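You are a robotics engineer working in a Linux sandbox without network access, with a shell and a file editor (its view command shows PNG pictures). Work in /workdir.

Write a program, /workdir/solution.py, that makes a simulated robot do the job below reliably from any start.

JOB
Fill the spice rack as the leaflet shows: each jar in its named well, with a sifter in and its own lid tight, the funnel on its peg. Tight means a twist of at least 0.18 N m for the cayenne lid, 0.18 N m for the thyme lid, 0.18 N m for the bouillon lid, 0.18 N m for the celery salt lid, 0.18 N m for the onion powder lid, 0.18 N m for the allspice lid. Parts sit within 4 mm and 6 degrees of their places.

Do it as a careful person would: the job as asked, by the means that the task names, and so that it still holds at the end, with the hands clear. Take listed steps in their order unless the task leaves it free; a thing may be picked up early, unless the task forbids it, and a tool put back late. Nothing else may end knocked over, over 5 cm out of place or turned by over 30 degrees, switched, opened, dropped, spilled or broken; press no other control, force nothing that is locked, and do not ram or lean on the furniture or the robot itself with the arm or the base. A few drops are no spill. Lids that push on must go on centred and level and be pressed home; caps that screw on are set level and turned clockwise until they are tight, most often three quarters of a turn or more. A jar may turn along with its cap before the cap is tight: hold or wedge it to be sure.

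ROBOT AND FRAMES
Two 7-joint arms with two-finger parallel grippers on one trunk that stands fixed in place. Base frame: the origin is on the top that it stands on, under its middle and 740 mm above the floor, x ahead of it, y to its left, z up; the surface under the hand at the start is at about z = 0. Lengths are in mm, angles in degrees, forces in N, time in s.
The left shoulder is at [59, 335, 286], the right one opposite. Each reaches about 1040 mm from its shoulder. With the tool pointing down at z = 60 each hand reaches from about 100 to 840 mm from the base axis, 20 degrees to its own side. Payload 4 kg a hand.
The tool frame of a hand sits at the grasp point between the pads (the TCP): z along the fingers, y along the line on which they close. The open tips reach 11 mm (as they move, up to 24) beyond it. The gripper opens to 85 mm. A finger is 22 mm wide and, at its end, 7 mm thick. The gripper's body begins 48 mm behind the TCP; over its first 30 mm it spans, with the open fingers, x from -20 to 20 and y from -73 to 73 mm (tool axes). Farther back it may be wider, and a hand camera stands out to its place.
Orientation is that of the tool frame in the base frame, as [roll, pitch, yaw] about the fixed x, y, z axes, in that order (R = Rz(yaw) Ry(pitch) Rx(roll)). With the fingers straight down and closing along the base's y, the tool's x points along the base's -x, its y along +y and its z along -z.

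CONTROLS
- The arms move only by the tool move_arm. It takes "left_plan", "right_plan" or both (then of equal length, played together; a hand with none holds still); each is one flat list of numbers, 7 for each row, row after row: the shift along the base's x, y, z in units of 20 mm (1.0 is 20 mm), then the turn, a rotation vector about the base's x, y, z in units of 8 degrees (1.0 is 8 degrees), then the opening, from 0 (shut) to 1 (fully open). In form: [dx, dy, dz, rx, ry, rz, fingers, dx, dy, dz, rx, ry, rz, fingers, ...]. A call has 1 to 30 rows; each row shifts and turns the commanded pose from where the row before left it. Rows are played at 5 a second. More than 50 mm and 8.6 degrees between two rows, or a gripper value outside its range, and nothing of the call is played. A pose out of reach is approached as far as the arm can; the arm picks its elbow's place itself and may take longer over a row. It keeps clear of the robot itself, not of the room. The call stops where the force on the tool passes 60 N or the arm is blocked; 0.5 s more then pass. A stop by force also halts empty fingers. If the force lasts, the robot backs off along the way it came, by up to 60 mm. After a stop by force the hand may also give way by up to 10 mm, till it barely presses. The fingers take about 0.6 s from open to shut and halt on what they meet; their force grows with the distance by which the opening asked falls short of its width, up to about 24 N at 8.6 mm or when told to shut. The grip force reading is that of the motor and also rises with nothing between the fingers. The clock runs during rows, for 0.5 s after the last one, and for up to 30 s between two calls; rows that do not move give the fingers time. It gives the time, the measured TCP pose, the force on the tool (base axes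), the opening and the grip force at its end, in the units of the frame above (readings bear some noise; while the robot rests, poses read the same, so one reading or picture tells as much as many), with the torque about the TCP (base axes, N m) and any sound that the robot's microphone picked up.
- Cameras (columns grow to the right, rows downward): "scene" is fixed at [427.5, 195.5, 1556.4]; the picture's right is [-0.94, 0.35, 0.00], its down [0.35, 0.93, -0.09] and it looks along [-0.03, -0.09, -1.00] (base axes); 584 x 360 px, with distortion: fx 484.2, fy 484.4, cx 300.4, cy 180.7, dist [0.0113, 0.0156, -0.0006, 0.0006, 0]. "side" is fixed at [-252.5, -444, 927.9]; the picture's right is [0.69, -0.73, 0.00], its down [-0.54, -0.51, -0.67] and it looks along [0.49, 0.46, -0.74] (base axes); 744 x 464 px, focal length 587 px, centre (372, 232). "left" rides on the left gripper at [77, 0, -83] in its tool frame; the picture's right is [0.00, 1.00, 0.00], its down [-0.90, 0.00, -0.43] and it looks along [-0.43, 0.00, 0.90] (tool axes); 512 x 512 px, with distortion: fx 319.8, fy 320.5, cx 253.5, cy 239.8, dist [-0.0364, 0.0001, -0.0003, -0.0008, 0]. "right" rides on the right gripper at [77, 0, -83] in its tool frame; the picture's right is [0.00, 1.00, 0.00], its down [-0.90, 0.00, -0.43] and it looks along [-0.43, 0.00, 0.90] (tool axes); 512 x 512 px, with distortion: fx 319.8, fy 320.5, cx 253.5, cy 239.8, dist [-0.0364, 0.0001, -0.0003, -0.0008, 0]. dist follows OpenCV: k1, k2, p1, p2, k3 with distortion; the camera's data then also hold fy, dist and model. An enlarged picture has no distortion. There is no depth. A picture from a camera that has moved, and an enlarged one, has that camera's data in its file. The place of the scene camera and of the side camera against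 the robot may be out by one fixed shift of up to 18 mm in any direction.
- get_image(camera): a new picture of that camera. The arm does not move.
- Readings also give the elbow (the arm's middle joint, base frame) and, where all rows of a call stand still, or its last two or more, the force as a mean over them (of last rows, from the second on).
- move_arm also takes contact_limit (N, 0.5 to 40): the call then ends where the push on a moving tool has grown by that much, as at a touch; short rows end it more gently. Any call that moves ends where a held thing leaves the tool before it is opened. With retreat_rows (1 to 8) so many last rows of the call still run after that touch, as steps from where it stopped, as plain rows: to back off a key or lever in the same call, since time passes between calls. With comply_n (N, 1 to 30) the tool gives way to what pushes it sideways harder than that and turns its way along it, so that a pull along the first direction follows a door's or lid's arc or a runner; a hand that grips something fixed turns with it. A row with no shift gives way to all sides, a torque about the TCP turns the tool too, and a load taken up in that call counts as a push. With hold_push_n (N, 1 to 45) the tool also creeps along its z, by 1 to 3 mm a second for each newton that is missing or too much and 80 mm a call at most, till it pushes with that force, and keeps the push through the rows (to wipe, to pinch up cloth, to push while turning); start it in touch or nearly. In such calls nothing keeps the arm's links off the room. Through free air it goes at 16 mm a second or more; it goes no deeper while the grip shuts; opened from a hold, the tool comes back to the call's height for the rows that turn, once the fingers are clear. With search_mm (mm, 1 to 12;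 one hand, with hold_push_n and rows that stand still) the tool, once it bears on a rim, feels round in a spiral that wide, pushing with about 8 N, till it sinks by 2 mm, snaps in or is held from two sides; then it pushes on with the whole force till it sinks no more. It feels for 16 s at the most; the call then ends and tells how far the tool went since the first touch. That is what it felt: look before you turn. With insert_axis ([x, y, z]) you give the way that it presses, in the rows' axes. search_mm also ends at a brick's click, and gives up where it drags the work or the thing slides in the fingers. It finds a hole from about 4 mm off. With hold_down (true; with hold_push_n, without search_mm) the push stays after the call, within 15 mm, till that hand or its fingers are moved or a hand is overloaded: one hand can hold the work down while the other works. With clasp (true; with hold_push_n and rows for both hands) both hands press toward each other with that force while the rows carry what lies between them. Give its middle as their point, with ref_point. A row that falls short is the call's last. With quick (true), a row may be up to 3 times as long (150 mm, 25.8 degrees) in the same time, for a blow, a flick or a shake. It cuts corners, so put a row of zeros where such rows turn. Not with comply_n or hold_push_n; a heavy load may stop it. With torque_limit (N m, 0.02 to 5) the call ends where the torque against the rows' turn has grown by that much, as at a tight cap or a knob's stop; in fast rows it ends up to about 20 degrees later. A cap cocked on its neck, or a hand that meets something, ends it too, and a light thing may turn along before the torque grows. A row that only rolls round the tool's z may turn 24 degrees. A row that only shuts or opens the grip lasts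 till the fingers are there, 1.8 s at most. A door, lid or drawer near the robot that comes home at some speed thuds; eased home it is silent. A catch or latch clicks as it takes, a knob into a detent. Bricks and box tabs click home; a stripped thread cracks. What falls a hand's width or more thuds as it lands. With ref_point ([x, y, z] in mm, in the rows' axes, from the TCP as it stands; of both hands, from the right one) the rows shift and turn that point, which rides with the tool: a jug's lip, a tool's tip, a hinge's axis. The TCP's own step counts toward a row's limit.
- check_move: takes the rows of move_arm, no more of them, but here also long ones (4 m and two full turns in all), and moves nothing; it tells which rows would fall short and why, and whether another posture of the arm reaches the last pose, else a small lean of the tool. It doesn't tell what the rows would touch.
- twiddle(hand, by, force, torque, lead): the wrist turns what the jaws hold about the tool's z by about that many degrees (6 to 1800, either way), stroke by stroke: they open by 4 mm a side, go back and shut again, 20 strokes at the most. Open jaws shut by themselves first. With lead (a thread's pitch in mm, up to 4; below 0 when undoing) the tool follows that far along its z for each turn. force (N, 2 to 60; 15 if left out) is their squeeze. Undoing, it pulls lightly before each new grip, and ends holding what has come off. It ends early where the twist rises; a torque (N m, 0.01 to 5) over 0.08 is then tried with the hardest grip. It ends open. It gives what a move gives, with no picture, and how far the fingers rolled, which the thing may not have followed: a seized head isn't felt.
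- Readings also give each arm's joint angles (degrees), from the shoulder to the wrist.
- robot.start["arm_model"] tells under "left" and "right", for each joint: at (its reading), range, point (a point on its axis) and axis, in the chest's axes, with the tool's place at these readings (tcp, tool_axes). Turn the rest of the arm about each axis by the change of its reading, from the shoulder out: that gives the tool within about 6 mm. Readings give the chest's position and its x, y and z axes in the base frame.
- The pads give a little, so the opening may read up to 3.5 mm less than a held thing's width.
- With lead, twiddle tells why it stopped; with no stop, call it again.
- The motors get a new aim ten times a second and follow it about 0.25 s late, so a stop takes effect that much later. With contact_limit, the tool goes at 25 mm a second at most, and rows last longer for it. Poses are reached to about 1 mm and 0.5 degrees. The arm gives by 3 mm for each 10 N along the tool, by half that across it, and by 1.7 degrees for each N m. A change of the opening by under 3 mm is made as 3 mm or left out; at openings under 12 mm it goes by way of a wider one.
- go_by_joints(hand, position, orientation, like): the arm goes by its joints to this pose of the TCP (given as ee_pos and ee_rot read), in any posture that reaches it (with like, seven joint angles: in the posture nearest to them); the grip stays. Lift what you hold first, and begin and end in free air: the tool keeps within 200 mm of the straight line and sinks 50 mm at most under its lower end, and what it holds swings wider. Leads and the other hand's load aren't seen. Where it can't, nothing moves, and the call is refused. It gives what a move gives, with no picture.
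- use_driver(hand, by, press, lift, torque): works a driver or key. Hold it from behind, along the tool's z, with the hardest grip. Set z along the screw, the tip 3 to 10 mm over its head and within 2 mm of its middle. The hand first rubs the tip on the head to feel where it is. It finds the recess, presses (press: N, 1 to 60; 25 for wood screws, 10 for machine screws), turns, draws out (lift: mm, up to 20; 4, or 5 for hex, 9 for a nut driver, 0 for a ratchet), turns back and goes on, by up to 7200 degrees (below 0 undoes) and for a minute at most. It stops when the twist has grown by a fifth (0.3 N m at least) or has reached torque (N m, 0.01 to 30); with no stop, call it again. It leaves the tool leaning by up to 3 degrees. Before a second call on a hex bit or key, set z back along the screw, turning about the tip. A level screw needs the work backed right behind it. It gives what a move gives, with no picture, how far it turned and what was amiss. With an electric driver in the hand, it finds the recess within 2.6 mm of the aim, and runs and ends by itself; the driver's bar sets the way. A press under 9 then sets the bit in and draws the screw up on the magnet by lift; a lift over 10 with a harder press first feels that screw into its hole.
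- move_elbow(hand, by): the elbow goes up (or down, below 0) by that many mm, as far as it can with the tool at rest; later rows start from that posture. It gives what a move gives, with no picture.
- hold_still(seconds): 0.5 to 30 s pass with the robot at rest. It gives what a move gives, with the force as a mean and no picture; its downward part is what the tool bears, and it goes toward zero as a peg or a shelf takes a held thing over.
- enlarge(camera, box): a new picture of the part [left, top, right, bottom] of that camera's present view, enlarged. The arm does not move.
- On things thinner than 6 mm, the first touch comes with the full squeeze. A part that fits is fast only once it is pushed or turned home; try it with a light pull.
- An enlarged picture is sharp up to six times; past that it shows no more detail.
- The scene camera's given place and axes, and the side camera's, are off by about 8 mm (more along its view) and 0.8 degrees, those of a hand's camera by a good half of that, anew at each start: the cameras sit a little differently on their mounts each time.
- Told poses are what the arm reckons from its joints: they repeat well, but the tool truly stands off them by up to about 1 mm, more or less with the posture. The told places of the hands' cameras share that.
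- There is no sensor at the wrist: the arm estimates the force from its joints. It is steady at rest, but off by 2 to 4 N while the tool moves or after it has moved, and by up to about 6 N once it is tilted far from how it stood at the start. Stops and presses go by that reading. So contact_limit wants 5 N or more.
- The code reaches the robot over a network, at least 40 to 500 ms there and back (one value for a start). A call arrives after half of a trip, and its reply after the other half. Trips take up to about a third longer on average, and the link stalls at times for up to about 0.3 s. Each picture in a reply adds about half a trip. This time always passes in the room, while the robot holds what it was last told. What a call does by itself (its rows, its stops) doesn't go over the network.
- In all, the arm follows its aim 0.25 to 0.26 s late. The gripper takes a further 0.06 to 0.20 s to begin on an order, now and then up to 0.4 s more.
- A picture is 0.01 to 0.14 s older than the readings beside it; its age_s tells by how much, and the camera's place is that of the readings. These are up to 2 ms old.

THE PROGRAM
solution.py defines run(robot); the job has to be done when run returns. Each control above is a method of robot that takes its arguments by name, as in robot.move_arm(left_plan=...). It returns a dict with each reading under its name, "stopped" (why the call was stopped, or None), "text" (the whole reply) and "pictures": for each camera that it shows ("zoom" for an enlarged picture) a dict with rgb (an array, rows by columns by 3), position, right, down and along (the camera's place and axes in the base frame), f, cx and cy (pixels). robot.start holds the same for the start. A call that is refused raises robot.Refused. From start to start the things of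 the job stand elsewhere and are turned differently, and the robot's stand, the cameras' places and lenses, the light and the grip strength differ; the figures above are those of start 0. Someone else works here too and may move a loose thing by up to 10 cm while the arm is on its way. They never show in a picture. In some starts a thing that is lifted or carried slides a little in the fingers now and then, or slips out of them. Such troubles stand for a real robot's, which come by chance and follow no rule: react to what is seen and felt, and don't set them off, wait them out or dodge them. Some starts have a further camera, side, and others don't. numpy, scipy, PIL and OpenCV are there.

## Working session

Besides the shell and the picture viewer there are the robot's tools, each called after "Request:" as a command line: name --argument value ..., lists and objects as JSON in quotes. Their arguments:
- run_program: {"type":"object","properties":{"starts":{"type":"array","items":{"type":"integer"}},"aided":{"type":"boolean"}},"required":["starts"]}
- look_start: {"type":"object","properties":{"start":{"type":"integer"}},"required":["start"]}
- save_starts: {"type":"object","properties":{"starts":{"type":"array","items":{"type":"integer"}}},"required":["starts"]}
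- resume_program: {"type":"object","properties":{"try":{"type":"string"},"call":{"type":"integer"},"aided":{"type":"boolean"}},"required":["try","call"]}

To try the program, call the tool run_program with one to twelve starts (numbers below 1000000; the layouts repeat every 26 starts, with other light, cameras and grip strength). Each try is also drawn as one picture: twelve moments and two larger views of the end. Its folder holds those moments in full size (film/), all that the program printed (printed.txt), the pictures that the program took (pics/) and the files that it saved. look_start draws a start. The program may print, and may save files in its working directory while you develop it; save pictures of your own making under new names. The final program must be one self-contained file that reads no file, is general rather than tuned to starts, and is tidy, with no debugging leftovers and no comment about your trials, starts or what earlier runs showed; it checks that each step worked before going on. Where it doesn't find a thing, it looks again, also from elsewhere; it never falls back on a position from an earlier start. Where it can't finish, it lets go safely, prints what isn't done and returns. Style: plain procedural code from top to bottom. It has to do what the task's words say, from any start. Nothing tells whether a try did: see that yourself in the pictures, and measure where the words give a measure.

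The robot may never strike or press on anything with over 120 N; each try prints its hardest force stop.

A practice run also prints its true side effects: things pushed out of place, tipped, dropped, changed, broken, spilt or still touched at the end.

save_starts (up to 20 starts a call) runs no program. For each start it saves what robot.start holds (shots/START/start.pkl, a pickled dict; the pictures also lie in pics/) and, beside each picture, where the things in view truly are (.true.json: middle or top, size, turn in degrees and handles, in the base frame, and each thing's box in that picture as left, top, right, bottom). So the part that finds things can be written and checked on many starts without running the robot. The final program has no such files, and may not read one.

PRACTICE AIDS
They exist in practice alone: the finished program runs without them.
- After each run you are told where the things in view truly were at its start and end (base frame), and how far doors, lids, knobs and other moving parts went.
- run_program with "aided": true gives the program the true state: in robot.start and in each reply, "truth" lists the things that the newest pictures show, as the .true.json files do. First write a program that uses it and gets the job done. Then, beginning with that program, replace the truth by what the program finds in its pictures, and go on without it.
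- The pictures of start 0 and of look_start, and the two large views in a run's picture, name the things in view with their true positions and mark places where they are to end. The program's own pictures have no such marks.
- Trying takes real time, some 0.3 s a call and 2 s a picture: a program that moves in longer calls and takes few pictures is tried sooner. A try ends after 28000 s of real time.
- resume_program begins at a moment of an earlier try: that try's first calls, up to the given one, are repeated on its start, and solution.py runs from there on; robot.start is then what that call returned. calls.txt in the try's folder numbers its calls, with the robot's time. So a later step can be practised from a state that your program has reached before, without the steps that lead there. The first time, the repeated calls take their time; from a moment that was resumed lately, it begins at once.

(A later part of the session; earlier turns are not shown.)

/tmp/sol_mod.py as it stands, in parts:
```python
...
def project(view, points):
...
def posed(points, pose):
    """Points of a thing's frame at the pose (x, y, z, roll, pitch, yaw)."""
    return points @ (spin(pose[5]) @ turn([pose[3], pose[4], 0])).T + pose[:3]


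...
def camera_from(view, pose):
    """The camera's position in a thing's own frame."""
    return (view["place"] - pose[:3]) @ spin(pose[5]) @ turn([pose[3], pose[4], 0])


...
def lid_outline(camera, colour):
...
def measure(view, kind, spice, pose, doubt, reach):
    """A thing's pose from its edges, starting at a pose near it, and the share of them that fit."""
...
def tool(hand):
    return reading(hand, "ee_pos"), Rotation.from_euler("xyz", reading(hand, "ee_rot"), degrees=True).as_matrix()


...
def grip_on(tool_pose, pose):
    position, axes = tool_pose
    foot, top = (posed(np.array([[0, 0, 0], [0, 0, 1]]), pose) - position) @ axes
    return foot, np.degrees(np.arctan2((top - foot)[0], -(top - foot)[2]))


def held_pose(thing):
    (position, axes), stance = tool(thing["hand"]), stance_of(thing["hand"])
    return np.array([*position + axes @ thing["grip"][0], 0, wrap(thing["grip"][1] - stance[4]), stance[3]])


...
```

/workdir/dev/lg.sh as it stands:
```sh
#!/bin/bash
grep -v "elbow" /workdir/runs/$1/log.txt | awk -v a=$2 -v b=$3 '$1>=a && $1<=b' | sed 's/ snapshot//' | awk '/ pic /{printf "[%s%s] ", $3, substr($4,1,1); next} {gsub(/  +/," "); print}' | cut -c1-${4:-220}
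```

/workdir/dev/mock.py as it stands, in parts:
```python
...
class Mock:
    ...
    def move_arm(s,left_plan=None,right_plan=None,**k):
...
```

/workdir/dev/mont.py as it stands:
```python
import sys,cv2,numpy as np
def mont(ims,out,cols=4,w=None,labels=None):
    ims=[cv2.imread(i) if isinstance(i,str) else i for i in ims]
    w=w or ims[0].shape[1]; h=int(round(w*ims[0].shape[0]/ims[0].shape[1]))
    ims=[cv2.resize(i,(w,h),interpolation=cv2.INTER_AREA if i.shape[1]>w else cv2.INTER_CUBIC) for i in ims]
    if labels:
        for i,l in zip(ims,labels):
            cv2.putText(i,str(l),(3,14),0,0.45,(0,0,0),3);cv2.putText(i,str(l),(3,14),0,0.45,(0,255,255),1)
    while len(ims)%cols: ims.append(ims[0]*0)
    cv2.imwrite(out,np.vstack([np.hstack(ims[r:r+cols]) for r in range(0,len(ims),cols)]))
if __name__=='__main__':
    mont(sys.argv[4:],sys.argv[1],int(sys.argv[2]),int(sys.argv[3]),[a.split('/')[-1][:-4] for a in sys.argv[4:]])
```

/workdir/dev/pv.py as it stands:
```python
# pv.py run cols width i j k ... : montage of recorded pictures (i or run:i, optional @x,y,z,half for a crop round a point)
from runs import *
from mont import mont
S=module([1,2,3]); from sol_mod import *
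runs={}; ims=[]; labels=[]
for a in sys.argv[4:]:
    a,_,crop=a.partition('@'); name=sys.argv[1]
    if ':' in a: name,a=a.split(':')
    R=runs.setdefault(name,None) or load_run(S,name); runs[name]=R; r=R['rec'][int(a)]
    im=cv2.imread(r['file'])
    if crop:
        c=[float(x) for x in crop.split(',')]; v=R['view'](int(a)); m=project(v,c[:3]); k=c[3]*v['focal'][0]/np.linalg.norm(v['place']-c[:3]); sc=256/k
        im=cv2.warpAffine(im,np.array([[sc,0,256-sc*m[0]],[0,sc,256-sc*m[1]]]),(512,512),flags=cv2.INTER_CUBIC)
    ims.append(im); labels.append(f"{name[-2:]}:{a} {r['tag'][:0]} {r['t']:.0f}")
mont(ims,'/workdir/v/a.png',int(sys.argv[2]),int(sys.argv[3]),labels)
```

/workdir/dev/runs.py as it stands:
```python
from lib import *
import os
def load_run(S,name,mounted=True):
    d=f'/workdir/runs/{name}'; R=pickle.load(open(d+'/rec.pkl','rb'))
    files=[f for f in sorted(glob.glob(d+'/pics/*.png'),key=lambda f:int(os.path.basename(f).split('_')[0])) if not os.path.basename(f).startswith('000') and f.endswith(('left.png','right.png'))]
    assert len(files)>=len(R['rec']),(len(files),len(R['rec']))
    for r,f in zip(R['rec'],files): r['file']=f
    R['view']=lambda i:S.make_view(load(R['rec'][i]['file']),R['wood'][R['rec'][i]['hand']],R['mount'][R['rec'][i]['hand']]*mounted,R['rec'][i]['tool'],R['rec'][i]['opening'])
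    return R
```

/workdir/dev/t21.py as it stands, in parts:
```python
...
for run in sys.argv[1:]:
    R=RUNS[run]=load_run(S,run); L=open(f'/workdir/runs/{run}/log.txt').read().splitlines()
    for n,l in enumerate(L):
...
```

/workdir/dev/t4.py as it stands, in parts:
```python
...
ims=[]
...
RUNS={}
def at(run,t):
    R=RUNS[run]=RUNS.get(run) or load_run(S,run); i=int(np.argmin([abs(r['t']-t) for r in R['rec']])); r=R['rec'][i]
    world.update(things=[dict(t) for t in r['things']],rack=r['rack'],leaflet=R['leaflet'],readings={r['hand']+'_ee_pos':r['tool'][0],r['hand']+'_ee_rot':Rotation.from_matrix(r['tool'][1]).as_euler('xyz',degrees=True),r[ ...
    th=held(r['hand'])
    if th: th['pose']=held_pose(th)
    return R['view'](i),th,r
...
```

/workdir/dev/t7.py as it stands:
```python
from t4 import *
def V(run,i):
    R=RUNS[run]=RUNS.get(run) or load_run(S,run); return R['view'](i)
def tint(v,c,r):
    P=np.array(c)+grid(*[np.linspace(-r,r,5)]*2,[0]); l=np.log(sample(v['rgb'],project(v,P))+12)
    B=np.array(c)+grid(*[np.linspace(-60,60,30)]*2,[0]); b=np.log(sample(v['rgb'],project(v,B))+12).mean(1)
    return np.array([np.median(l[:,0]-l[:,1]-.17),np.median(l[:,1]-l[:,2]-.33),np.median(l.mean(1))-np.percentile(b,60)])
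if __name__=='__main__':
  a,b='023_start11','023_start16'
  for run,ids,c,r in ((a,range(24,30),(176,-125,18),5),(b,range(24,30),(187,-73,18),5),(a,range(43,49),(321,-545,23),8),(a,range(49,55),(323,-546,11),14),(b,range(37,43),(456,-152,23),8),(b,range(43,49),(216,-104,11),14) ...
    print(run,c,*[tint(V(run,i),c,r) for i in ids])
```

View /workdir/runs/026_start33/film.png

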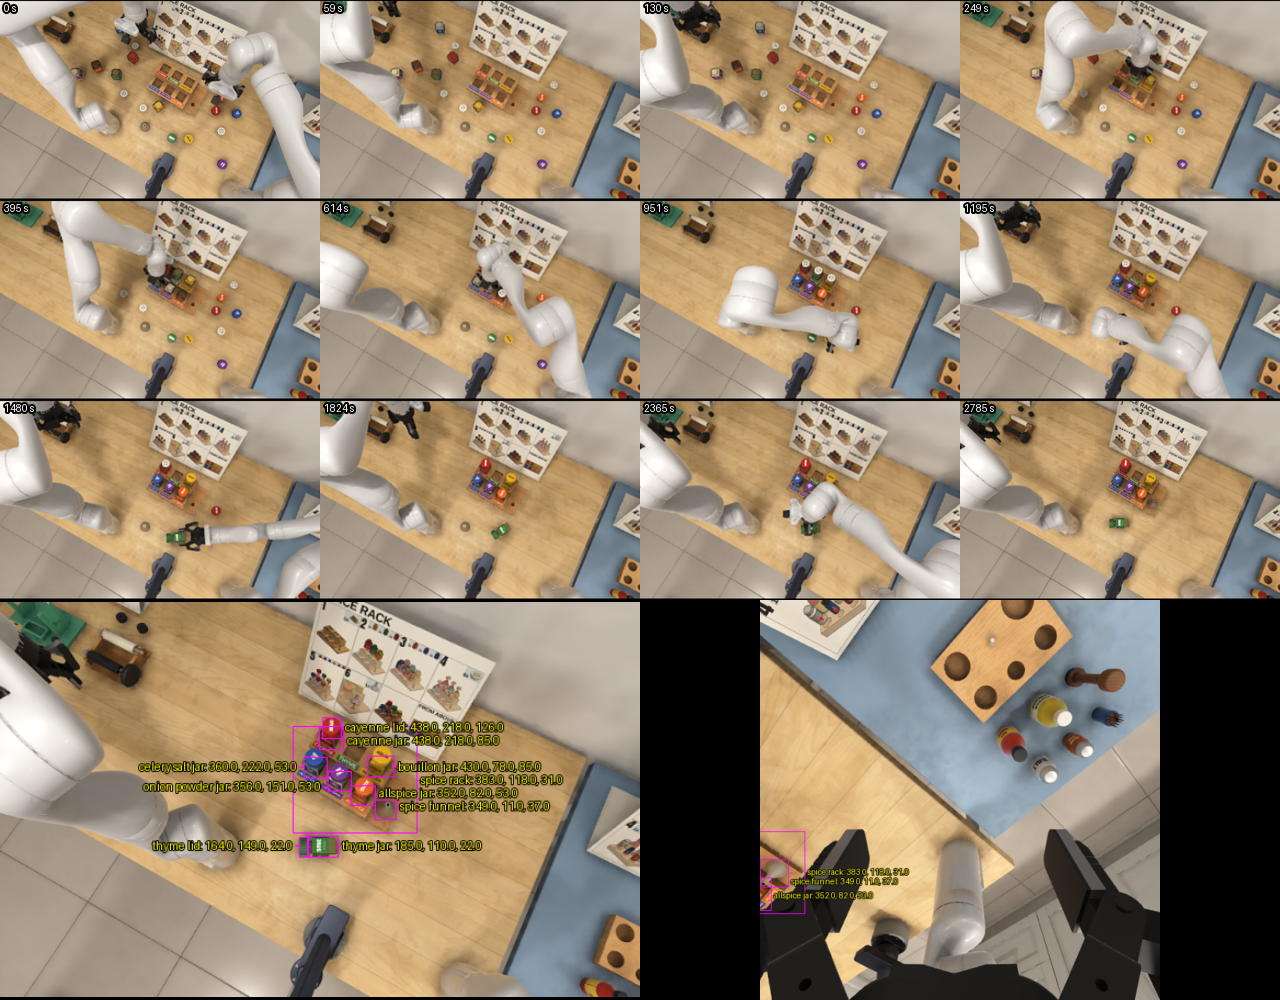

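```bash
cd /workdir/dev; python3 pv.py 026_start33 4 400 92 93 96 97 98 99 101 103; grep "insert lid" ../runs/02[2-6]_*/log.txt | awk '{for(i=1;i<=NF;i++) if($i=="touch") t=$(i+1); else if($i=="gap") g=$(i+1); print t,g}' | sort -k2 -n | awk '{a[NR]=$0} END{print NR; for(i=1;i<=8;i++) printf "%s | ",a[i]; print ""; for(i=NR-25;i<=NR;i++) printf "%s | ",a[i]}'; echo; grep -n "insert lid" ../runs/026_start33/log.txt; grep -c . ../runs/026_start33/calls.txt; awk '$0~/ 10[3-5][0-9]\./' ../runs/026_start33/calls.txt | cut -c1-220 | head -30
```

```text
132
-3.41 -8.91 | -3.03 -5.83 | -0.17 -3.99 | -1.64 -1.74 | 3.44 -1.57 | -0.98 -1.48 | -0.85 -0.84 | -0.72 -0.72 | 
0.32 0.22 | 0.24 0.24 | 0.34 0.24 | 0.56 0.26 | 0.38 0.29 | 0.50 0.29 | 0.30 0.30 | 0.31 0.31 | 0.41 0.31 | 4.32 0.32 | 0.33 0.33 | 0.33 0.33 | 0.35 0.35 | 0.45 0.35 | 0.55 0.35 | 5.61 0.51 | 0.52 0.52 | 0.56 0.56 | 0.85 0.65 | 0.67 0.67 | 0.90 0.80 | 4.23 0.93 | 1.52 1.43 | 3.70 3.61 | 10.22 9.52 | 10.70 10.70 | 
227:  716.6 insert lid [0. 0.] touch 0.16 gap 0.07 [  -0.1    0.1    0.1 -360.2    0.2] [-0.6 -0.4  9.9]
251:  820.9 insert lid [0. 0.] touch 0.15 gap 0.15 [  -0.1    0.2    0.1 -359.9   -0.2] [-3.1  0.1 10.2]
266:  890.5 insert lid [0. 0.] touch 10.70 gap 10.70 [   0.8    0.3   10.7 -360.4   -0.1] [ 1.5 -0.2 -0.9]
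270:  903.6 insert lid [0. 0.] touch -0.40 gap -0.50 [   0.7    0.3   -0.5 -359.9   -0.2] [-3.   1.9 10.9]
286:  977.0 insert lid [0. 0.] touch -0.25 gap -0.26 [   0.4    0.3   -0.3 -359.8   -0.2] [-0.8  2.1  8.9]
301: 1047.0 insert lid [0. 0.] touch 3.70 gap 3.61 [   0.5   -0.3    3.6 -359.5   -0. ] [-4.  -0.6 10.3]
573: 1779.0 insert lid [0. 0.] touch 0.31 gap 0.31 [  -0.1    0.1    0.3 -359.7    0.4] [-2.   0.8 10.1]
1123
408 1030.5 s move_arm
409 1032.5 s move_arm
410 1034.0 s move_arm
411 1037.1 s move_arm
412 1037.5 s get_image
413 1041.3 s move_arm
414 1042.4 s move_arm
415 1044.9 s move_arm
416 1047.0 s move_arm
417 1048.8 s move_arm
418 1049.9 s move_arm
419 1050.4 s get_image
420 1053.0 s move_arm
421 1053.4 s get_image
422 1056.1 s move_arm
423 1056.5 s get_image
424 1059.1 s move_arm
425 1059.5 s get_image
```

View /workdir/v/a.png

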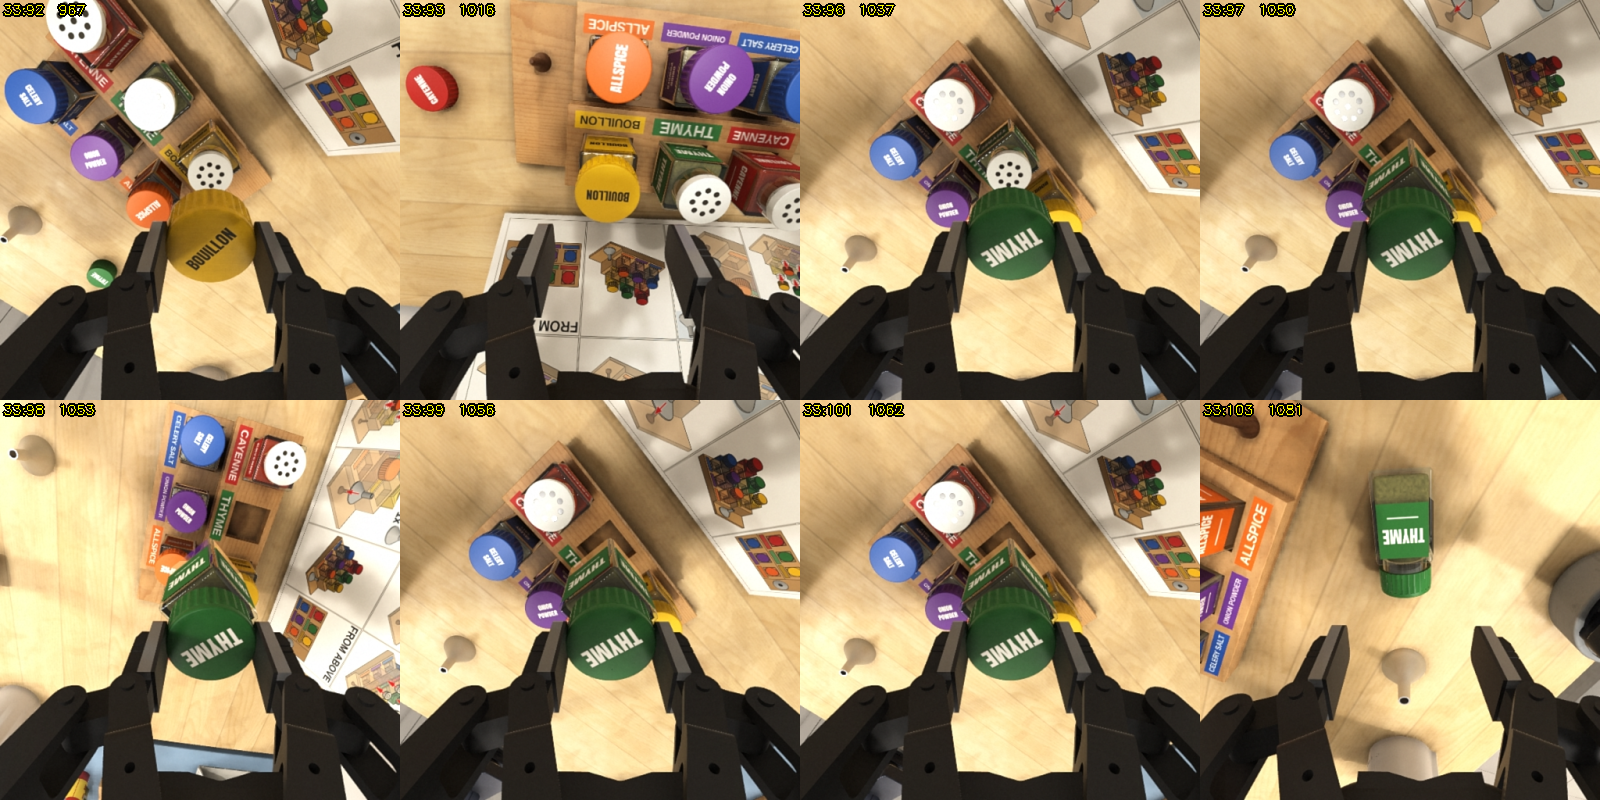

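```bash
cd /workdir; grep -A3 "seat sifter thyme" runs/026_start33/log.txt | cut -c1-160; cp solution.py /tmp/solution_026.py; cat > solution.py <<'E'
import numpy as np
def show(robot,tag,r):
    t=robot.get_image(camera="scene")
    print(tag,np.round(r["left_ee_pos"],1),r["left_ft_force"],r["left_moment"],r["left_grip_width"],r.get("stopped"),r.get("fingers rolled"))
    for o in t["truth"]:
        if "thyme" in o["name"] or ("sifter" in o["name"] and np.hypot(o["centre"][0]-434,o["centre"][1]-148)<15): print("   ",{k:v for k,v in o.items() if k in("name","centre","turn","tilt","yaw")})
def run(robot):
    r=robot.start; show(robot,"start",r)
    r=robot.move_arm(left_plan=[0,0,0,0,0,0,0]*6,hold_push_n=18); show(robot,"press 18",r)
    r=robot.move_arm(left_plan=[0,0,0,0,0,0,53.7/85]); show(robot,"open",r)
    r=robot.twiddle(hand="left",by=720,force=20,torque=0.3,lead=3); show(robot,"twiddle",r)
E
```

```text
  456.8 seat sifter thyme [ 0.3 -0.5 -0.6  0.   0.   0. ] 0.97
  466.7 insert sifter [0. 0.] touch 0.39 gap 0.08 [   0.8   -0.3    0.1 -359.6    0.1] [-5.5  1.7 25.2]
  470.2 pic 54 left sits
  470.2 check sifter thyme [ 0.4 -0.6 -0.5  0.   0.  25. ] 1.00
```

Request:
resume_program --try "026_start33" --call 416 --aided true

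```text
start 33: the program ran to its end; ended at 1088 s after 7 calls; force stops 0; side effects: none; picture: runs/027_start33/film.png
truly, at the start (base frame, mm): spice rack middle [383.0, 118.0, 31.0], turned -93.0 degrees; cayenne jar middle [418.0, 402.0, 41.0], turned 168.0 degrees; jar sifter middle [232.0, 352.0, 8.0], turned -90.0 degrees; thyme jar middle [298.0, 428.0, 41.0], turned -156.0 degrees; jar sifter middle [495.0, 436.0, 8.0], turned 22.0 degrees; bouillon jar middle [252.0, 157.0, 41.0], turned 159.0 degrees; jar sifter middle [105.0, 446.0, 8.0], turned 5.0 degrees; celery salt jar middle [537.0, 551.0, 41.0], turned -150.0 degrees; jar sifter middle [213.0, 227.0, 8.0], turned -18.0 degrees; onion powder jar middle [203.0, 611.0, 41.0], turned 123.0 degrees; jar sifter middle [545.0, -132.0, 8.0], turned 70.0 degrees; allspice jar middle [288.0, 541.0, 41.0], turned -37.0 degrees; jar sifter middle [295.0, -174.0, 8.0], turned 29.0 degrees; spice funnel middle [135.0, 172.0, 25.0], turned 55.0 degrees; cayenne lid middle [377.0, -108.0, 11.0], turned -152.0 degrees; thyme lid middle [148.0, 27.0, 11.0], turned 90.0 degrees
truly, at the end (base frame, mm): spice rack middle [383.0, 118.0, 31.0], turned -93.0 degrees; cayenne jar middle [438.0, 217.0, 85.0], turned 177.0 degrees; jar sifter middle [356.0, 152.0, 93.0], turned 169.0 degrees; thyme jar middle [434.0, 148.0, 85.0], turned 178.0 degrees; jar sifter middle [430.0, 78.0, 125.0], turned 9.0 degrees; bouillon jar middle [430.0, 78.0, 85.0], turned 179.0 degrees; jar sifter middle [360.0, 222.0, 93.0], turned -82.0 degrees; celery salt jar middle [360.0, 222.0, 53.0], turned 177.0 degrees; jar sifter middle [352.0, 82.0, 93.0], turned -92.0 degrees; onion powder jar middle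 [356.0, 151.0, 53.0], turned 89.0 degrees; jar sifter middle [438.0, 216.0, 126.0], turned 116.0 degrees; allspice jar middle [352.0, 81.0, 53.0], turned -92.0 degrees; jar sifter middle [434.0, 147.0, 125.0], turned 92.0 degrees; spice funnel middle [135.0, 172.0, 25.0], turned 55.0 degrees; cayenne lid middle [377.0, -108.0, 11.0], turned -152.0 degrees; thyme lid middle [434.0, 148.0, 126.0], turned 72.0 degrees
start [435.2 146.3 158.3] [-4.0, -0.6, 10.3] [0.51, 0.19, 0.09] 44.2 None None
    {'name': 'thyme jar', 'centre': [435.0, 147.0, 85.0], 'yaw': 177.0, 'tilt': 0}
    {'name': 'jar sifter', 'centre': [435.0, 147.0, 126.0], 'yaw': 92.0, 'tilt': 0}
    {'name': 'thyme lid', 'centre': [435.0, 147.0, 131.0], 'yaw': 170.0, 'tilt': 0}
press 18 [434.7 146.2 153.9] [-6.2, 0.6, 17.2] [0.33, 0.13, 0.12] 44.2 None None
    {'name': 'thyme jar', 'centre': [435.0, 147.0, 85.0], 'yaw': 177.0, 'tilt': 0}
    {'name': 'jar sifter', 'centre': [434.0, 147.0, 126.0], 'yaw': 92.0, 'tilt': 0}
    {'name': 'thyme lid', 'centre': [435.0, 147.0, 131.0], 'yaw': 170.0, 'tilt': 0}
open [434.3 146.5 154. ] [-1.4, -2.2, -0.9] [0.26, 0.07, 0.07] 54.4 None None
    {'name': 'thyme jar', 'centre': [434.0, 147.0, 85.0], 'yaw': 177.0, 'tilt': 0}
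    {'name': 'jar sifter', 'centre': [433.0, 147.0, 126.0], 'yaw': 92.0, 'tilt': 0}
    {'name': 'thyme lid', 'centre': [434.0, 147.0, 131.0], 'yaw': 170.0, 'tilt': 0}
twiddle [433.4 147.1 149.4] [0.5, 0.3, -0.7] [-0.05, 0.27, -0.13] 65.9 the twist at the wrist rose to the torque asked for 432.0
    {'name': 'thyme jar', 'centre': [434.0, 148.0, 85.0], 'yaw': 178.0, 'tilt': 0}
    {'name': 'jar sifter', 'centre': [434.0, 147.0, 125.0], 'yaw': 92.0, 'tilt': 0}
    {'name': 'thyme lid', 'centre': [434.0, 148.0, 126.0], 'yaw': 72.0, 'tilt': 0}
```

```bash
cd /workdir/dev; cp /tmp/solution_026.py ../solution.py; cat > t22.py <<'E'
from t7 import *
S.note=lambda *a:None
run='026_start33'; R=RUNS[run]=load_run(S,run); ims=[]
for i in (92,96,97,99):
    v,th,r=at(run,R['rec'][i]['t']); v=R['view'](i); out=[]
    im=cv2.resize(np.clip(v['rgb'],0,255).astype(np.uint8)[200:400,160:360,::-1],None,fx=2.5,fy=2.5,interpolation=cv2.INTER_CUBIC)
    for slid in range(-4,9,2):
        start=held_pose(th)+[*slid*tool(r['hand'])[1][:,2],0,0,0]
        p,f=measure(v,'lid',th['spice'],start,(2,2,3,0,3,0),3)
        g=grip_on(tool(r['hand']),p); out.append('(%.1f %.1f %.1f):%.2f'%(g[0][0],g[0][2],g[1],f))
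        if slid in(0,4):
            for q in project(v,posed(lid_outline(camera_from(v,p),'green')[:,0],p)): cv2.circle(im,tuple(((q-[160,200]+.5)*2.5-.5).round().astype(int).tolist()),1,(0,0,255) if slid else (255,255,0),-1)
    print(i,'w %.1f'%r['opening'],th['grip'],*out); ims.append(im)
cv2.imwrite('/workdir/v/a.png',np.hstack(ims[:3]))
E
python3 t22.py; python3 pv.py 026_start33 3 512 91 95 96; cp ../v/a.png ../v/b.png; python3 t22.py >/dev/null
```

```text
92 w 44.8 (array([-0.19,  0.  , 32.5 ]), np.float64(1.5902991401588874e-15)) (-0.3 32.7 -0.5):0.97 (-0.4 32.8 -0.3):0.97 (-0.4 32.9 -0.0):0.97 (-0.5 33.0 0.1):0.97 (-0.6 33.0 0.3):0.97 (-0.7 33.1 0.5):0.97 (-2.1 37.4 -1.5):0.54
96 w 44.2 (array([-0.24,  0.  , 33.7 ]), np.float64(0.0)) (-0.1 33.8 -0.7):0.97 (-0.2 34.0 -0.5):0.97 (-0.3 34.1 -0.2):0.91 (-0.5 34.3 0.1):0.94 (-0.6 34.4 0.4):0.91 (-0.8 34.5 0.5):0.91 (-2.3 39.1 -1.1):0.53
97 w 44.2 (array([-0.34, -0.54, 34.1 ]), np.float64(-0.18608689418964824)) (0.3 33.0 -0.2):0.94 (0.2 33.2 0.2):0.97 (0.0 33.3 0.4):0.97 (-0.0 33.4 0.6):0.97 (-0.2 33.5 0.8):0.97 (-1.8 38.2 -1.0):0.56 (-2.3 39.5 -1.4):0.53
99 w 44.2 (array([ 0.05, -0.06, 33.28]), np.float64(0.41334778432583563)) (-0.0 32.8 0.2):1.00 (-0.1 32.9 0.4):0.97 (-0.2 33.0 0.6):0.97 (-0.3 33.2 0.8):0.97 (-0.4 33.3 1.0):0.97 (-0.5 33.4 1.3):0.97 (0.2 41.4 0.5):0.00
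```

View /workdir/v/a.png

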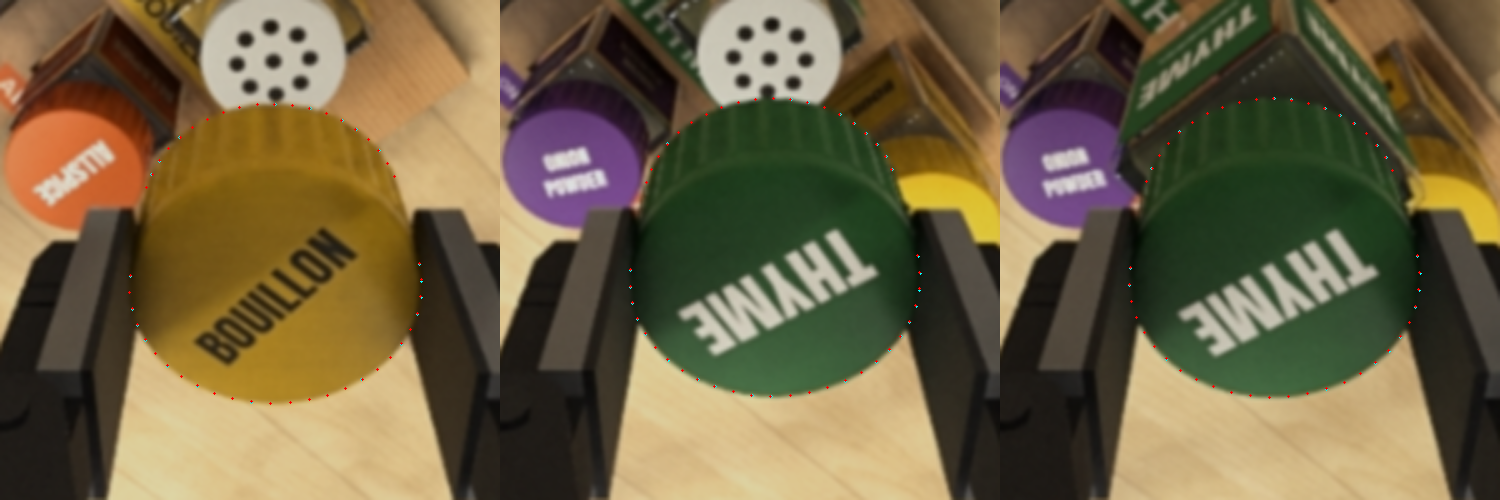

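```bash
cd /workdir/dev; cat > anom.py <<'E'
# anom.py run... : unusual lines of the logs
import sys,re
for run in sys.argv[1:]:
    print('==',run); tw=[]; takes=0
    for l in open(f'/workdir/runs/{run}/log.txt'):
        w=l.split(); l=re.sub(r' +',' ',l.strip())[:150]
        if len(w)<2: continue
        k=w[1]; odd=False
        if k=='take': takes+=1
        if k=='insert':
            t,g=float(w[w.index('touch')+1]),float(w[w.index('gap')+1]); odd=abs(g)>1.8 or t>3
        elif k=='twiddle': tw.append(w[2][:3]); odd='rose' not in l
        elif k in('held','seat','check'): odd=float(w[-1])<.6
        elif k=='locate': odd=w[2]!='fallen' and float(w[-1])<.7
        elif k in('NO','STOP','stuck','slipped','grasp','lose','FAILED','sound','DROP'): odd=True
        if odd: print('  ',l)
    print('   takes',takes,'twiddles',*tw)
E
python3 anom.py 026_start17 026_start19 026_start21 026_start23 026_start24 026_start40 026_start32
```

```text
== 026_start17
   313.6 insert jar [0. 0.] touch 17.71 gap 17.71 [ -0.2 0.2 17.7 -359.8 0.1] [-0.7 -2.4 -0.4]
   takes 22 twiddles 439 445 453 442 443 441
== 026_start19
   181.6 insert jar [0. 0.] touch 16.39 gap 16.39 [ 0.5 0.3 16.4 -360. -0.4] [ 0.8 1.3 -2. ]
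   191.3 insert jar [0. 0.] touch 16.84 gap 16.84 [ 0.6 -0.4 16.8 -360. 0.1] [ 0.6 0.6 -1.4]
   199.4 insert jar [1.2 0. ] touch 16.91 gap 16.91 [ -0.9 -0.6 16.9 -360. 0.1] [ 0.4 0.4 -2. ]
   257.3 grasp failed moved jar [ 1.2 0. 111. -360. -0.1] 62.4
   443.1 insert sifter [0. 0.] touch -0.92 gap -3.12 [ 1.3 0.1 -3.1 -359.6 0.2] [-5.2 6.1 25.4]
   469.3 insert sifter [0. 0.] touch -0.11 gap -1.91 [ 0.8 0.3 -1.9 -359.6 -0. ] [-4.9 3.2 24.1]
   497.9 insert sifter [0. 0.] touch -0.90 gap -2.50 [ 0.7 -0.4 -2.5 -359.8 0.4] [-1.5 5.4 24.2]
   660.7 insert lid [0. 0.] touch 3.44 gap -1.57 [ -0.1 -0.2 -1.6 -359.6 0.3] [-1.4 2.8 4.6]
   984.0 held lid [0.1 0.4 0.8] -0.04 0.00
   992.6 insert lid [0. 0.] touch -3.41 gap -8.91 [ 0.1 -0.2 -8.9 -359.9 0.1] [0.7 2.7 8.8]
   takes 23 twiddles 452 446 451 442 442 441
== 026_start21
   425.9 insert sifter [0. 0.] touch -0.43 gap -3.02 [ 1.4 -0.2 -3. -359.5 0.3] [-4.7 4.4 23.2]
   456.5 insert sifter [0. 0.] touch -0.43 gap -3.32 [ 1.1 -0.5 -3.3 -359.9 0.7] [-4.1 2.5 22.8]
   484.8 insert sifter [0. 0.] touch -0.62 gap -2.32 [ 0.3 0.1 -2.3 -360.3 0.2] [-5.9 1.1 25.1]
   562.9 insert sifter [0. 0.] touch -0.00 gap -2.60 [ 0.8 -0.7 -2.6 -360.4 0.5] [-4.2 3.3 24.4]
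   607.6 insert sifter [0. 0.] touch -1.33 gap -2.04 [ 0.1 0.3 -2. -360.1 0.4] [-3.8 -3.9 24.2]
   takes 22 twiddles 465 455 451 446 451 432
== 026_start23
   takes 23 twiddles 445 452 452 452 453 452
== 026_start24
   922.7 STOP go_by_joints [array([ 202.4, -103.9, 141.8, -70.8, -0.2])] refused: it found no way there; nothing moved
   takes 22 twiddles 435 441 442 439 439 422
== 026_start40
   262.4 grasp failed moved jar [ 0.5 -0.9 109.7 -360.2 -0.5] 62.5
   795.1 insert lid [0. 0.] touch 4.00 gap -0.20 [ -0. -0.5 -0.2 -359.9 -0.3] [-0.2 0.3 9.9]
   takes 22 twiddles 440 452 452 455 445 451
== 026_start32
   334.7 STOP move_arm [array([ 116.3, -158.9, 169.6, 100.4, 0.2])] stopped in row 7 (right hand): the held thing left the tool; the commanded pose is no
   334.7 NO TRAVEL right [ 363.2 -380.4 156.9 354. 0.3] at [ 116.3 -158.9 169.6 100.4 0.2] [ 61.4 -5.1 -8.3 140.9 -1.8 44.2 32.1]
   334.7 slipped jar [ 116.3 -158.9 169.6 100.4 0.2] 0.0
   334.7 lose jar allspice [ 115.7 -158.9]
   395.2 lose jar allspice [185. -25.4]
   472.3 grasp failed moved jar [ -0.7 -0.3 109.3 0.1 0. ] 62.3
   881.3 check lid allspice [ 0.2 0.1 -1.4 0. 0. 0. ] 0.59
   1346.0 STOP move_arm [array([ 269.3, -253.4, 116. , 23.4, 0.1])] stopped in row 4 (right hand): the held thing left the tool; the commanded pose is no
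   1346.0 NO TRAVEL right [ 356.4 -449.8 172.8 354.2 0. ] at [ 269.3 -253.4 116. 23.4 0.1] [ 23. 9.6 3.7 141.6 -1.4 28.8 5.3]
   1346.0 slipped funnel [ 269.3 -253.4 116. 23.4 0.1] 0.0
   1346.0 lose funnel None [ 269.5 -253.3]
   takes 28 twiddles 442 422 454 422 451 443
```

```bash
cd /workdir/dev; ./lg.sh 026_start19 150 225 170; ./lg.sh 026_start17 290 330 170;  ./lg.sh 026_start19 965 1035 170; ./lg.sh 026_start32 330 500 150 | grep -v hollow | head -50
```

```text
[22l]  161.1 locate jar bouillon [351.9 337.1 0. 0. 0. 26.9] [-0.5 1.2 -0.1] 0.95
[23l]  165.5 locate jar bouillon [351.8 337. 0. 0. 0. 26.7] [-0.1 -0.2 -0.3] 0.94
[24l]  174.8 held jar [-0.1 -0.4 -1.1] 0.17 0.98
 174.8 seat jar bouillon [ 0.5 -0.1 -0.2 0. 0. -0.1] 0.83
 181.6 insert jar [0. 0.] touch 16.39 gap 16.39 [ 0.5 0.3 16.4 -360. -0.4] [ 0.8 1.3 -2. ]
[25l]  184.5 held jar [0.1 0.3 0.4] 0.07 0.98
 184.5 seat jar bouillon [ 0. 0.1 -0.2 0. 0. 0.1] 0.85
 191.3 insert jar [0. 0.] touch 16.84 gap 16.84 [ 0.6 -0.4 16.8 -360. 0.1] [ 0.6 0.6 -1.4]
[26l]  193.5 held jar [ 0.1 0. -0.2] -0.07 0.98
 193.5 seat jar bouillon [-0.1 -0. -0.2 0. 0. -0.1] 0.84
 199.4 insert jar [1.2 0. ] touch 16.91 gap 16.91 [ -0.9 -0.6 16.9 -360. 0.1] [ 0.4 0.4 -2. ]
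 204.9 insert jar [0.4 1.1] touch 1.01 gap 0.81 [ 0.1 -0.6 0.8 -359.9 0.1] [-1.4 1.3 8.4]
[27l]  208.8 check jar bouillon [ 0.5 0.8 1.4 0. 0. -0. ] 1.00
 208.8 done jar bouillon
 208.8 take jar thyme left [420.9 300.6 72.1 9. 0. ] 62 [420.9 300.6 0. 0. 0. 9. ]
[28l]  211.2 locate jar thyme [419.9 302.1 0. 0. 0. 5.2] [-1. 1.5 -3.8] 0.92
[29l]  216.4 locate jar thyme [420. 302.2 0. 0. 0. 5.1] [ 0.1 0.1 -0.1] 0.91
[31r]  295.0 locate jar cayenne [246.8 223.2 0. 0. 0. 15.4] [ 0.2 0. -0.1] 1.00
[32r]  306.4 held jar [-0.2 0.5 -1.1] 0.10 0.95
 306.4 seat jar cayenne [-0.4 0.3 -0.1 0. 0. 0.3] 0.82
 313.6 insert jar [0. 0.] touch 17.71 gap 17.71 [ -0.2 0.2 17.7 -359.8 0.1] [-0.7 -2.4 -0.4]
[33r]  316.4 held jar [-0.4 -0.5 0.8] 0.12 0.95
 316.4 seat jar cayenne [-0. 0.4 -0.2 0. 0. 0.1] 0.84
 327.0 insert jar [0. 0.] touch 0.37 gap 0.27 [ 0.3 -0. 0.3 -360.1 -0.1] [-1.5 -4.8 8.7]
[93l]  968.9 locate flat lid thyme [ 384.1 -155. 0. 0. 0. 0. ] [-1. 1. 0.] 1.00
 968.9 hollow 0.00
[94l]  972.9 locate flat lid thyme [ 384.1 -155. 0. 0. 0. 0. ] [-0.1 -0.1 0. ] 1.00
 972.9 hollow 0.31
[95l]  984.0 held lid [0.1 0.4 0.8] -0.04 0.00
 984.0 seat lid thyme [ 1.2 -0.5 -0.1 0. 0. 0. ] 1.00
 992.6 insert lid [0. 0.] touch -3.41 gap -8.91 [ 0.1 -0.2 -8.9 -359.9 0.1] [0.7 2.7 8.8]
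 1028.3 twiddle 442.00 the twist at the wrist rose to the torque asked for [ 0.1 0.4 -9.7 136.2 -0.3]
[96l]  1031.5 check lid thyme [-0.5 0.6 0.7 0. 0. -0. ] 0.98
 1031.5 done lid thyme
 1031.5 take lid cayenne right [ 345.2 -313.1 32.5 368.2 0. ] 62 [ 345.2 -313.1 0. 0. 0. 0. ]
 334.7 STOP move_arm [array([ 116.3, -158.9, 169.6, 100.4, 0.2])] stopped in row 7 (right hand): the held thing left the tool; the commanded pose is n
 334.7 NO TRAVEL right [ 363.2 -380.4 156.9 354. 0.3] at [ 116.3 -158.9 169.6 100.4 0.2] [ 61.4 -5.1 -8.3 140.9 -1.8 44.2 32.1]
 334.7 slipped jar [ 116.3 -158.9 169.6 100.4 0.2] 0.0
 334.7 lose jar allspice [ 115.7 -158.9]
[34r] [35r] [36r]  346.4 candidate jar [ 106.3 -224.8 0. ] [ 108.3 -232.8 22. ] [ 90. 279.] 3 0.93
 346.4 take jar allspice left [ 108.5 -234.2 35.1 279. 30. ] 62 [ 101.9 -192.3 22. 0. 90. 279. ]
[37l]  373.6 locate fallen jar allspice [ 101.9 -192.3 22. 0. 90. 279. ] 1.00 0.79
[38l]  378.7 locate fallen jar allspice [ 101.9 -192.3 22. 0. 90. 279. ] 1.00 0.93
 395.2 lose jar allspice [185. -25.4]
[39l] [40l] [41l]  412.9 candidate jar [168.8 -50.3 0. ] [164.8 -62.3 22. ] [ 90. 240.] 3 0.97
 412.9 take jar allspice left [158.4 -73.5 36.6 240. -15. ] 62 [185.3 -26.8 22. 0. 90. 240. ]
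[42l]  417.2 locate fallen jar allspice [185.3 -26.8 22. 0. 90. 240. ] 1.00 0.93
[43l]  421.6 locate fallen jar allspice [185.3 -26.8 22. 0. 90. 240. ] 1.00 0.96
 444.0 take jar allspice right [384.7 68.8 72.1 30.1 0. ] 62 [384.7 68.8 0. 0. 0. 30.1]
[44r]  472.3 locate jar allspice [377.4 64.1 0. 0. 0. 30.1] [ 0.1 -0.3 3.1] 0.97
 472.3 grasp failed moved jar [ -0.7 -0.3 109.3 0.1 0. ] 62.3
 475.2 take jar allspice right [377.4 64.1 72.1 30.1 0. ] 62 [377.4 64.1 0. 0. 0. 30.1]
[45r]  477.0 locate jar allspice [377.2 64. 0. 0. 0. 30.2] [-0.1 -0. 0.1] 0.97
[46r]  482.2 locate jar allspice [377.6 63.9 0. 0. 0. 30.1] [ 0.4 -0.1 -0.1] 0.96
[47r]  493.2 held jar [ 0.4 0.1 -1.1] 0.12 1.00
 493.2 seat jar allspice [-0.1 0.2 0.1 0. 0. 0.1] 0.81
```

```bash
cd /workdir/dev; python3 pv.py 026_start19 4 400 93 94 95 96
```

```text
(no output)
```

View /workdir/v/a.png

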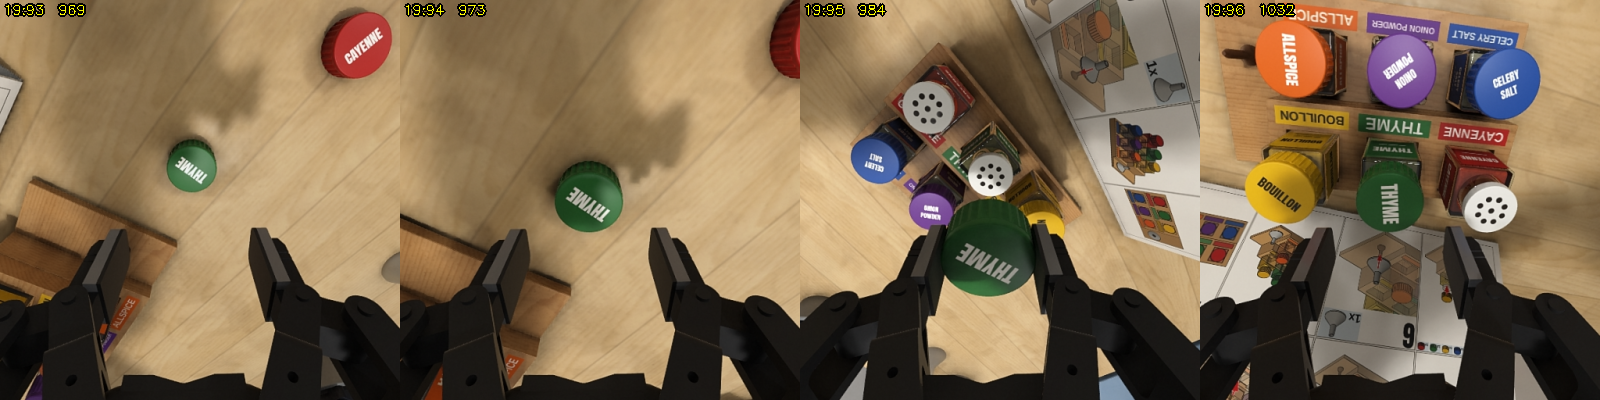

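```bash
cd /workdir/dev; cat > t22.py <<'E'
from t7 import *
S.note=lambda *a:None
for run,i in (('026_start19',95),('026_start33',96)):
    R=RUNS[run]=load_run(S,run)
    v,th,r=at(run,R['rec'][i]['t']); v=R['view'](i); print(th['grip'])
    for dx in (-10,-5,0,5,10):
      out=[]
      for dz in (-10,-5,0,5,10):
        start=held_pose(th)+[*tool(r['hand'])[1]@[dx,0,dz],0,0,0]
        p,f=measure(v,'lid',th['spice'],start,(2,2,3,0,3,0),3)
        g=grip_on(tool(r['hand']),p); out.append('(%.1f %.1f %.1f):%.2f'%(g[0][0],g[0][2],g[1],f))
      print(*out)
E
python3 t22.py; cd ..; grep -h " held " runs/02[2-6]_*/log.txt | awk '$NF<0.7{print $3}' | sort | uniq -c;  grep -H " held \(lid\|sifter\)" runs/02[2-6]_*/log.txt | awk '$NF<0.75' | cut -c6-100; grep -H -B1 " held funnel" runs/02[2-6]_*/log.txt | grep -v 025_start4/ | awk '/pic/{p=$4} /held/ && $NF<0.75{print p,$0}' | cut -c1-100
```

```text
(array([-0.2, -0. , 33.2]), np.float64(0.10000015230859324))
(-9.9 23.5 0.2):0.00 (-8.6 30.8 -0.9):0.59 (-10.2 32.2 -0.7):0.49 (-8.8 39.6 0.3):0.35 (-10.2 43.5 -0.3):0.34
(-3.8 26.7 -0.7):0.46 (-1.8 25.2 2.1):0.94 (-4.7 32.4 -0.7):0.38 (-6.3 36.2 -0.9):0.32 (-4.9 43.5 0.1):0.00
(-0.7 24.1 -0.2):0.94 (-0.9 24.5 0.4):0.97 (-0.1 34.0 0.1):0.00 (-0.4 38.7 0.1):0.00 (-0.1 43.4 0.1):0.22
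(3.4 20.8 0.4):0.52 (4.7 28.8 0.0):0.00 (4.6 33.3 -0.0):0.00 (4.8 38.6 0.1):0.00 (4.8 43.2 0.1):0.00
(9.9 23.9 0.0):0.00 (9.5 28.2 0.0):0.00 (9.9 33.5 0.1):0.00 (9.8 38.2 0.1):0.00 (9.6 42.8 0.1):0.00
(array([-0.24,  0.  , 33.7 ]), np.float64(0.0))
(-10.2 23.7 -0.0):0.00 (-8.8 29.9 0.2):0.21 (-9.9 33.7 -0.1):0.15 (-9.1 41.3 0.1):0.37 (-9.7 43.0 -0.5):0.45
(-5.0 23.4 -0.3):0.29 (-5.0 29.0 0.1):0.00 (-2.2 35.9 0.3):0.58 (-1.6 35.3 2.1):0.91 (-4.8 43.7 -0.1):0.44
(0.7 24.6 0.3):0.00 (-0.0 33.7 -0.9):0.88 (-0.3 34.1 -0.2):0.91 (-0.7 34.5 0.5):0.91 (-0.9 43.3 -0.1):0.00
(4.5 23.6 0.1):0.38 (4.6 29.3 -0.0):0.41 (2.9 31.0 0.2):0.49 (4.8 38.7 -0.0):0.00 (4.8 43.7 -0.0):0.00
(9.9 23.9 0.0):0.41 (8.2 25.9 0.2):0.39 (9.8 33.7 -0.0):0.00 (9.8 38.6 -0.0):0.00 (9.9 43.8 0.0):0.00
     17 funnel
     28 jar
      3 lid
024_start0/log.txt:  565.2 held lid [ 0.2 -0.3 -0.5] 0.91 0.64
024_start6/log.txt:  948.7 held lid [-1.3 -0.5 -0.7] 1.55 0.72
025_start20/log.txt: 1122.7 held lid [-1.7  0.2 -0.2] -0.84 0.53
025_start22/log.txt: 1592.2 held lid [-1.9 -0.2 -1.2] 2.22 0.74
026_start19/log.txt:  984.0 held lid [0.1 0.4 0.8] -0.04 0.00
29 runs/022_start26/log.txt:  216.7 held funnel [-0.1  0.2 -1. ] -0.16 0.74
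101 runs/022_start26/log.txt:  884.2 held funnel [ 0.3 -0.1 -1.2] -0.37 0.73
162 runs/025_start13/log.txt: 1715.5 held funnel [ 2.3  0.  -0.2] -2.09 0.73
214 runs/025_start22/log.txt: 1781.2 held funnel [-0.3  0.8  0. ] 0.59 0.74
216 runs/025_start22/log.txt: 1817.6 held funnel [-0.8  0.1 -0.1] -0.87 0.72
221 runs/025_start22/log.txt: 1906.2 held funnel [ 0.1 -0.2 -0.2] -0.25 0.74
```

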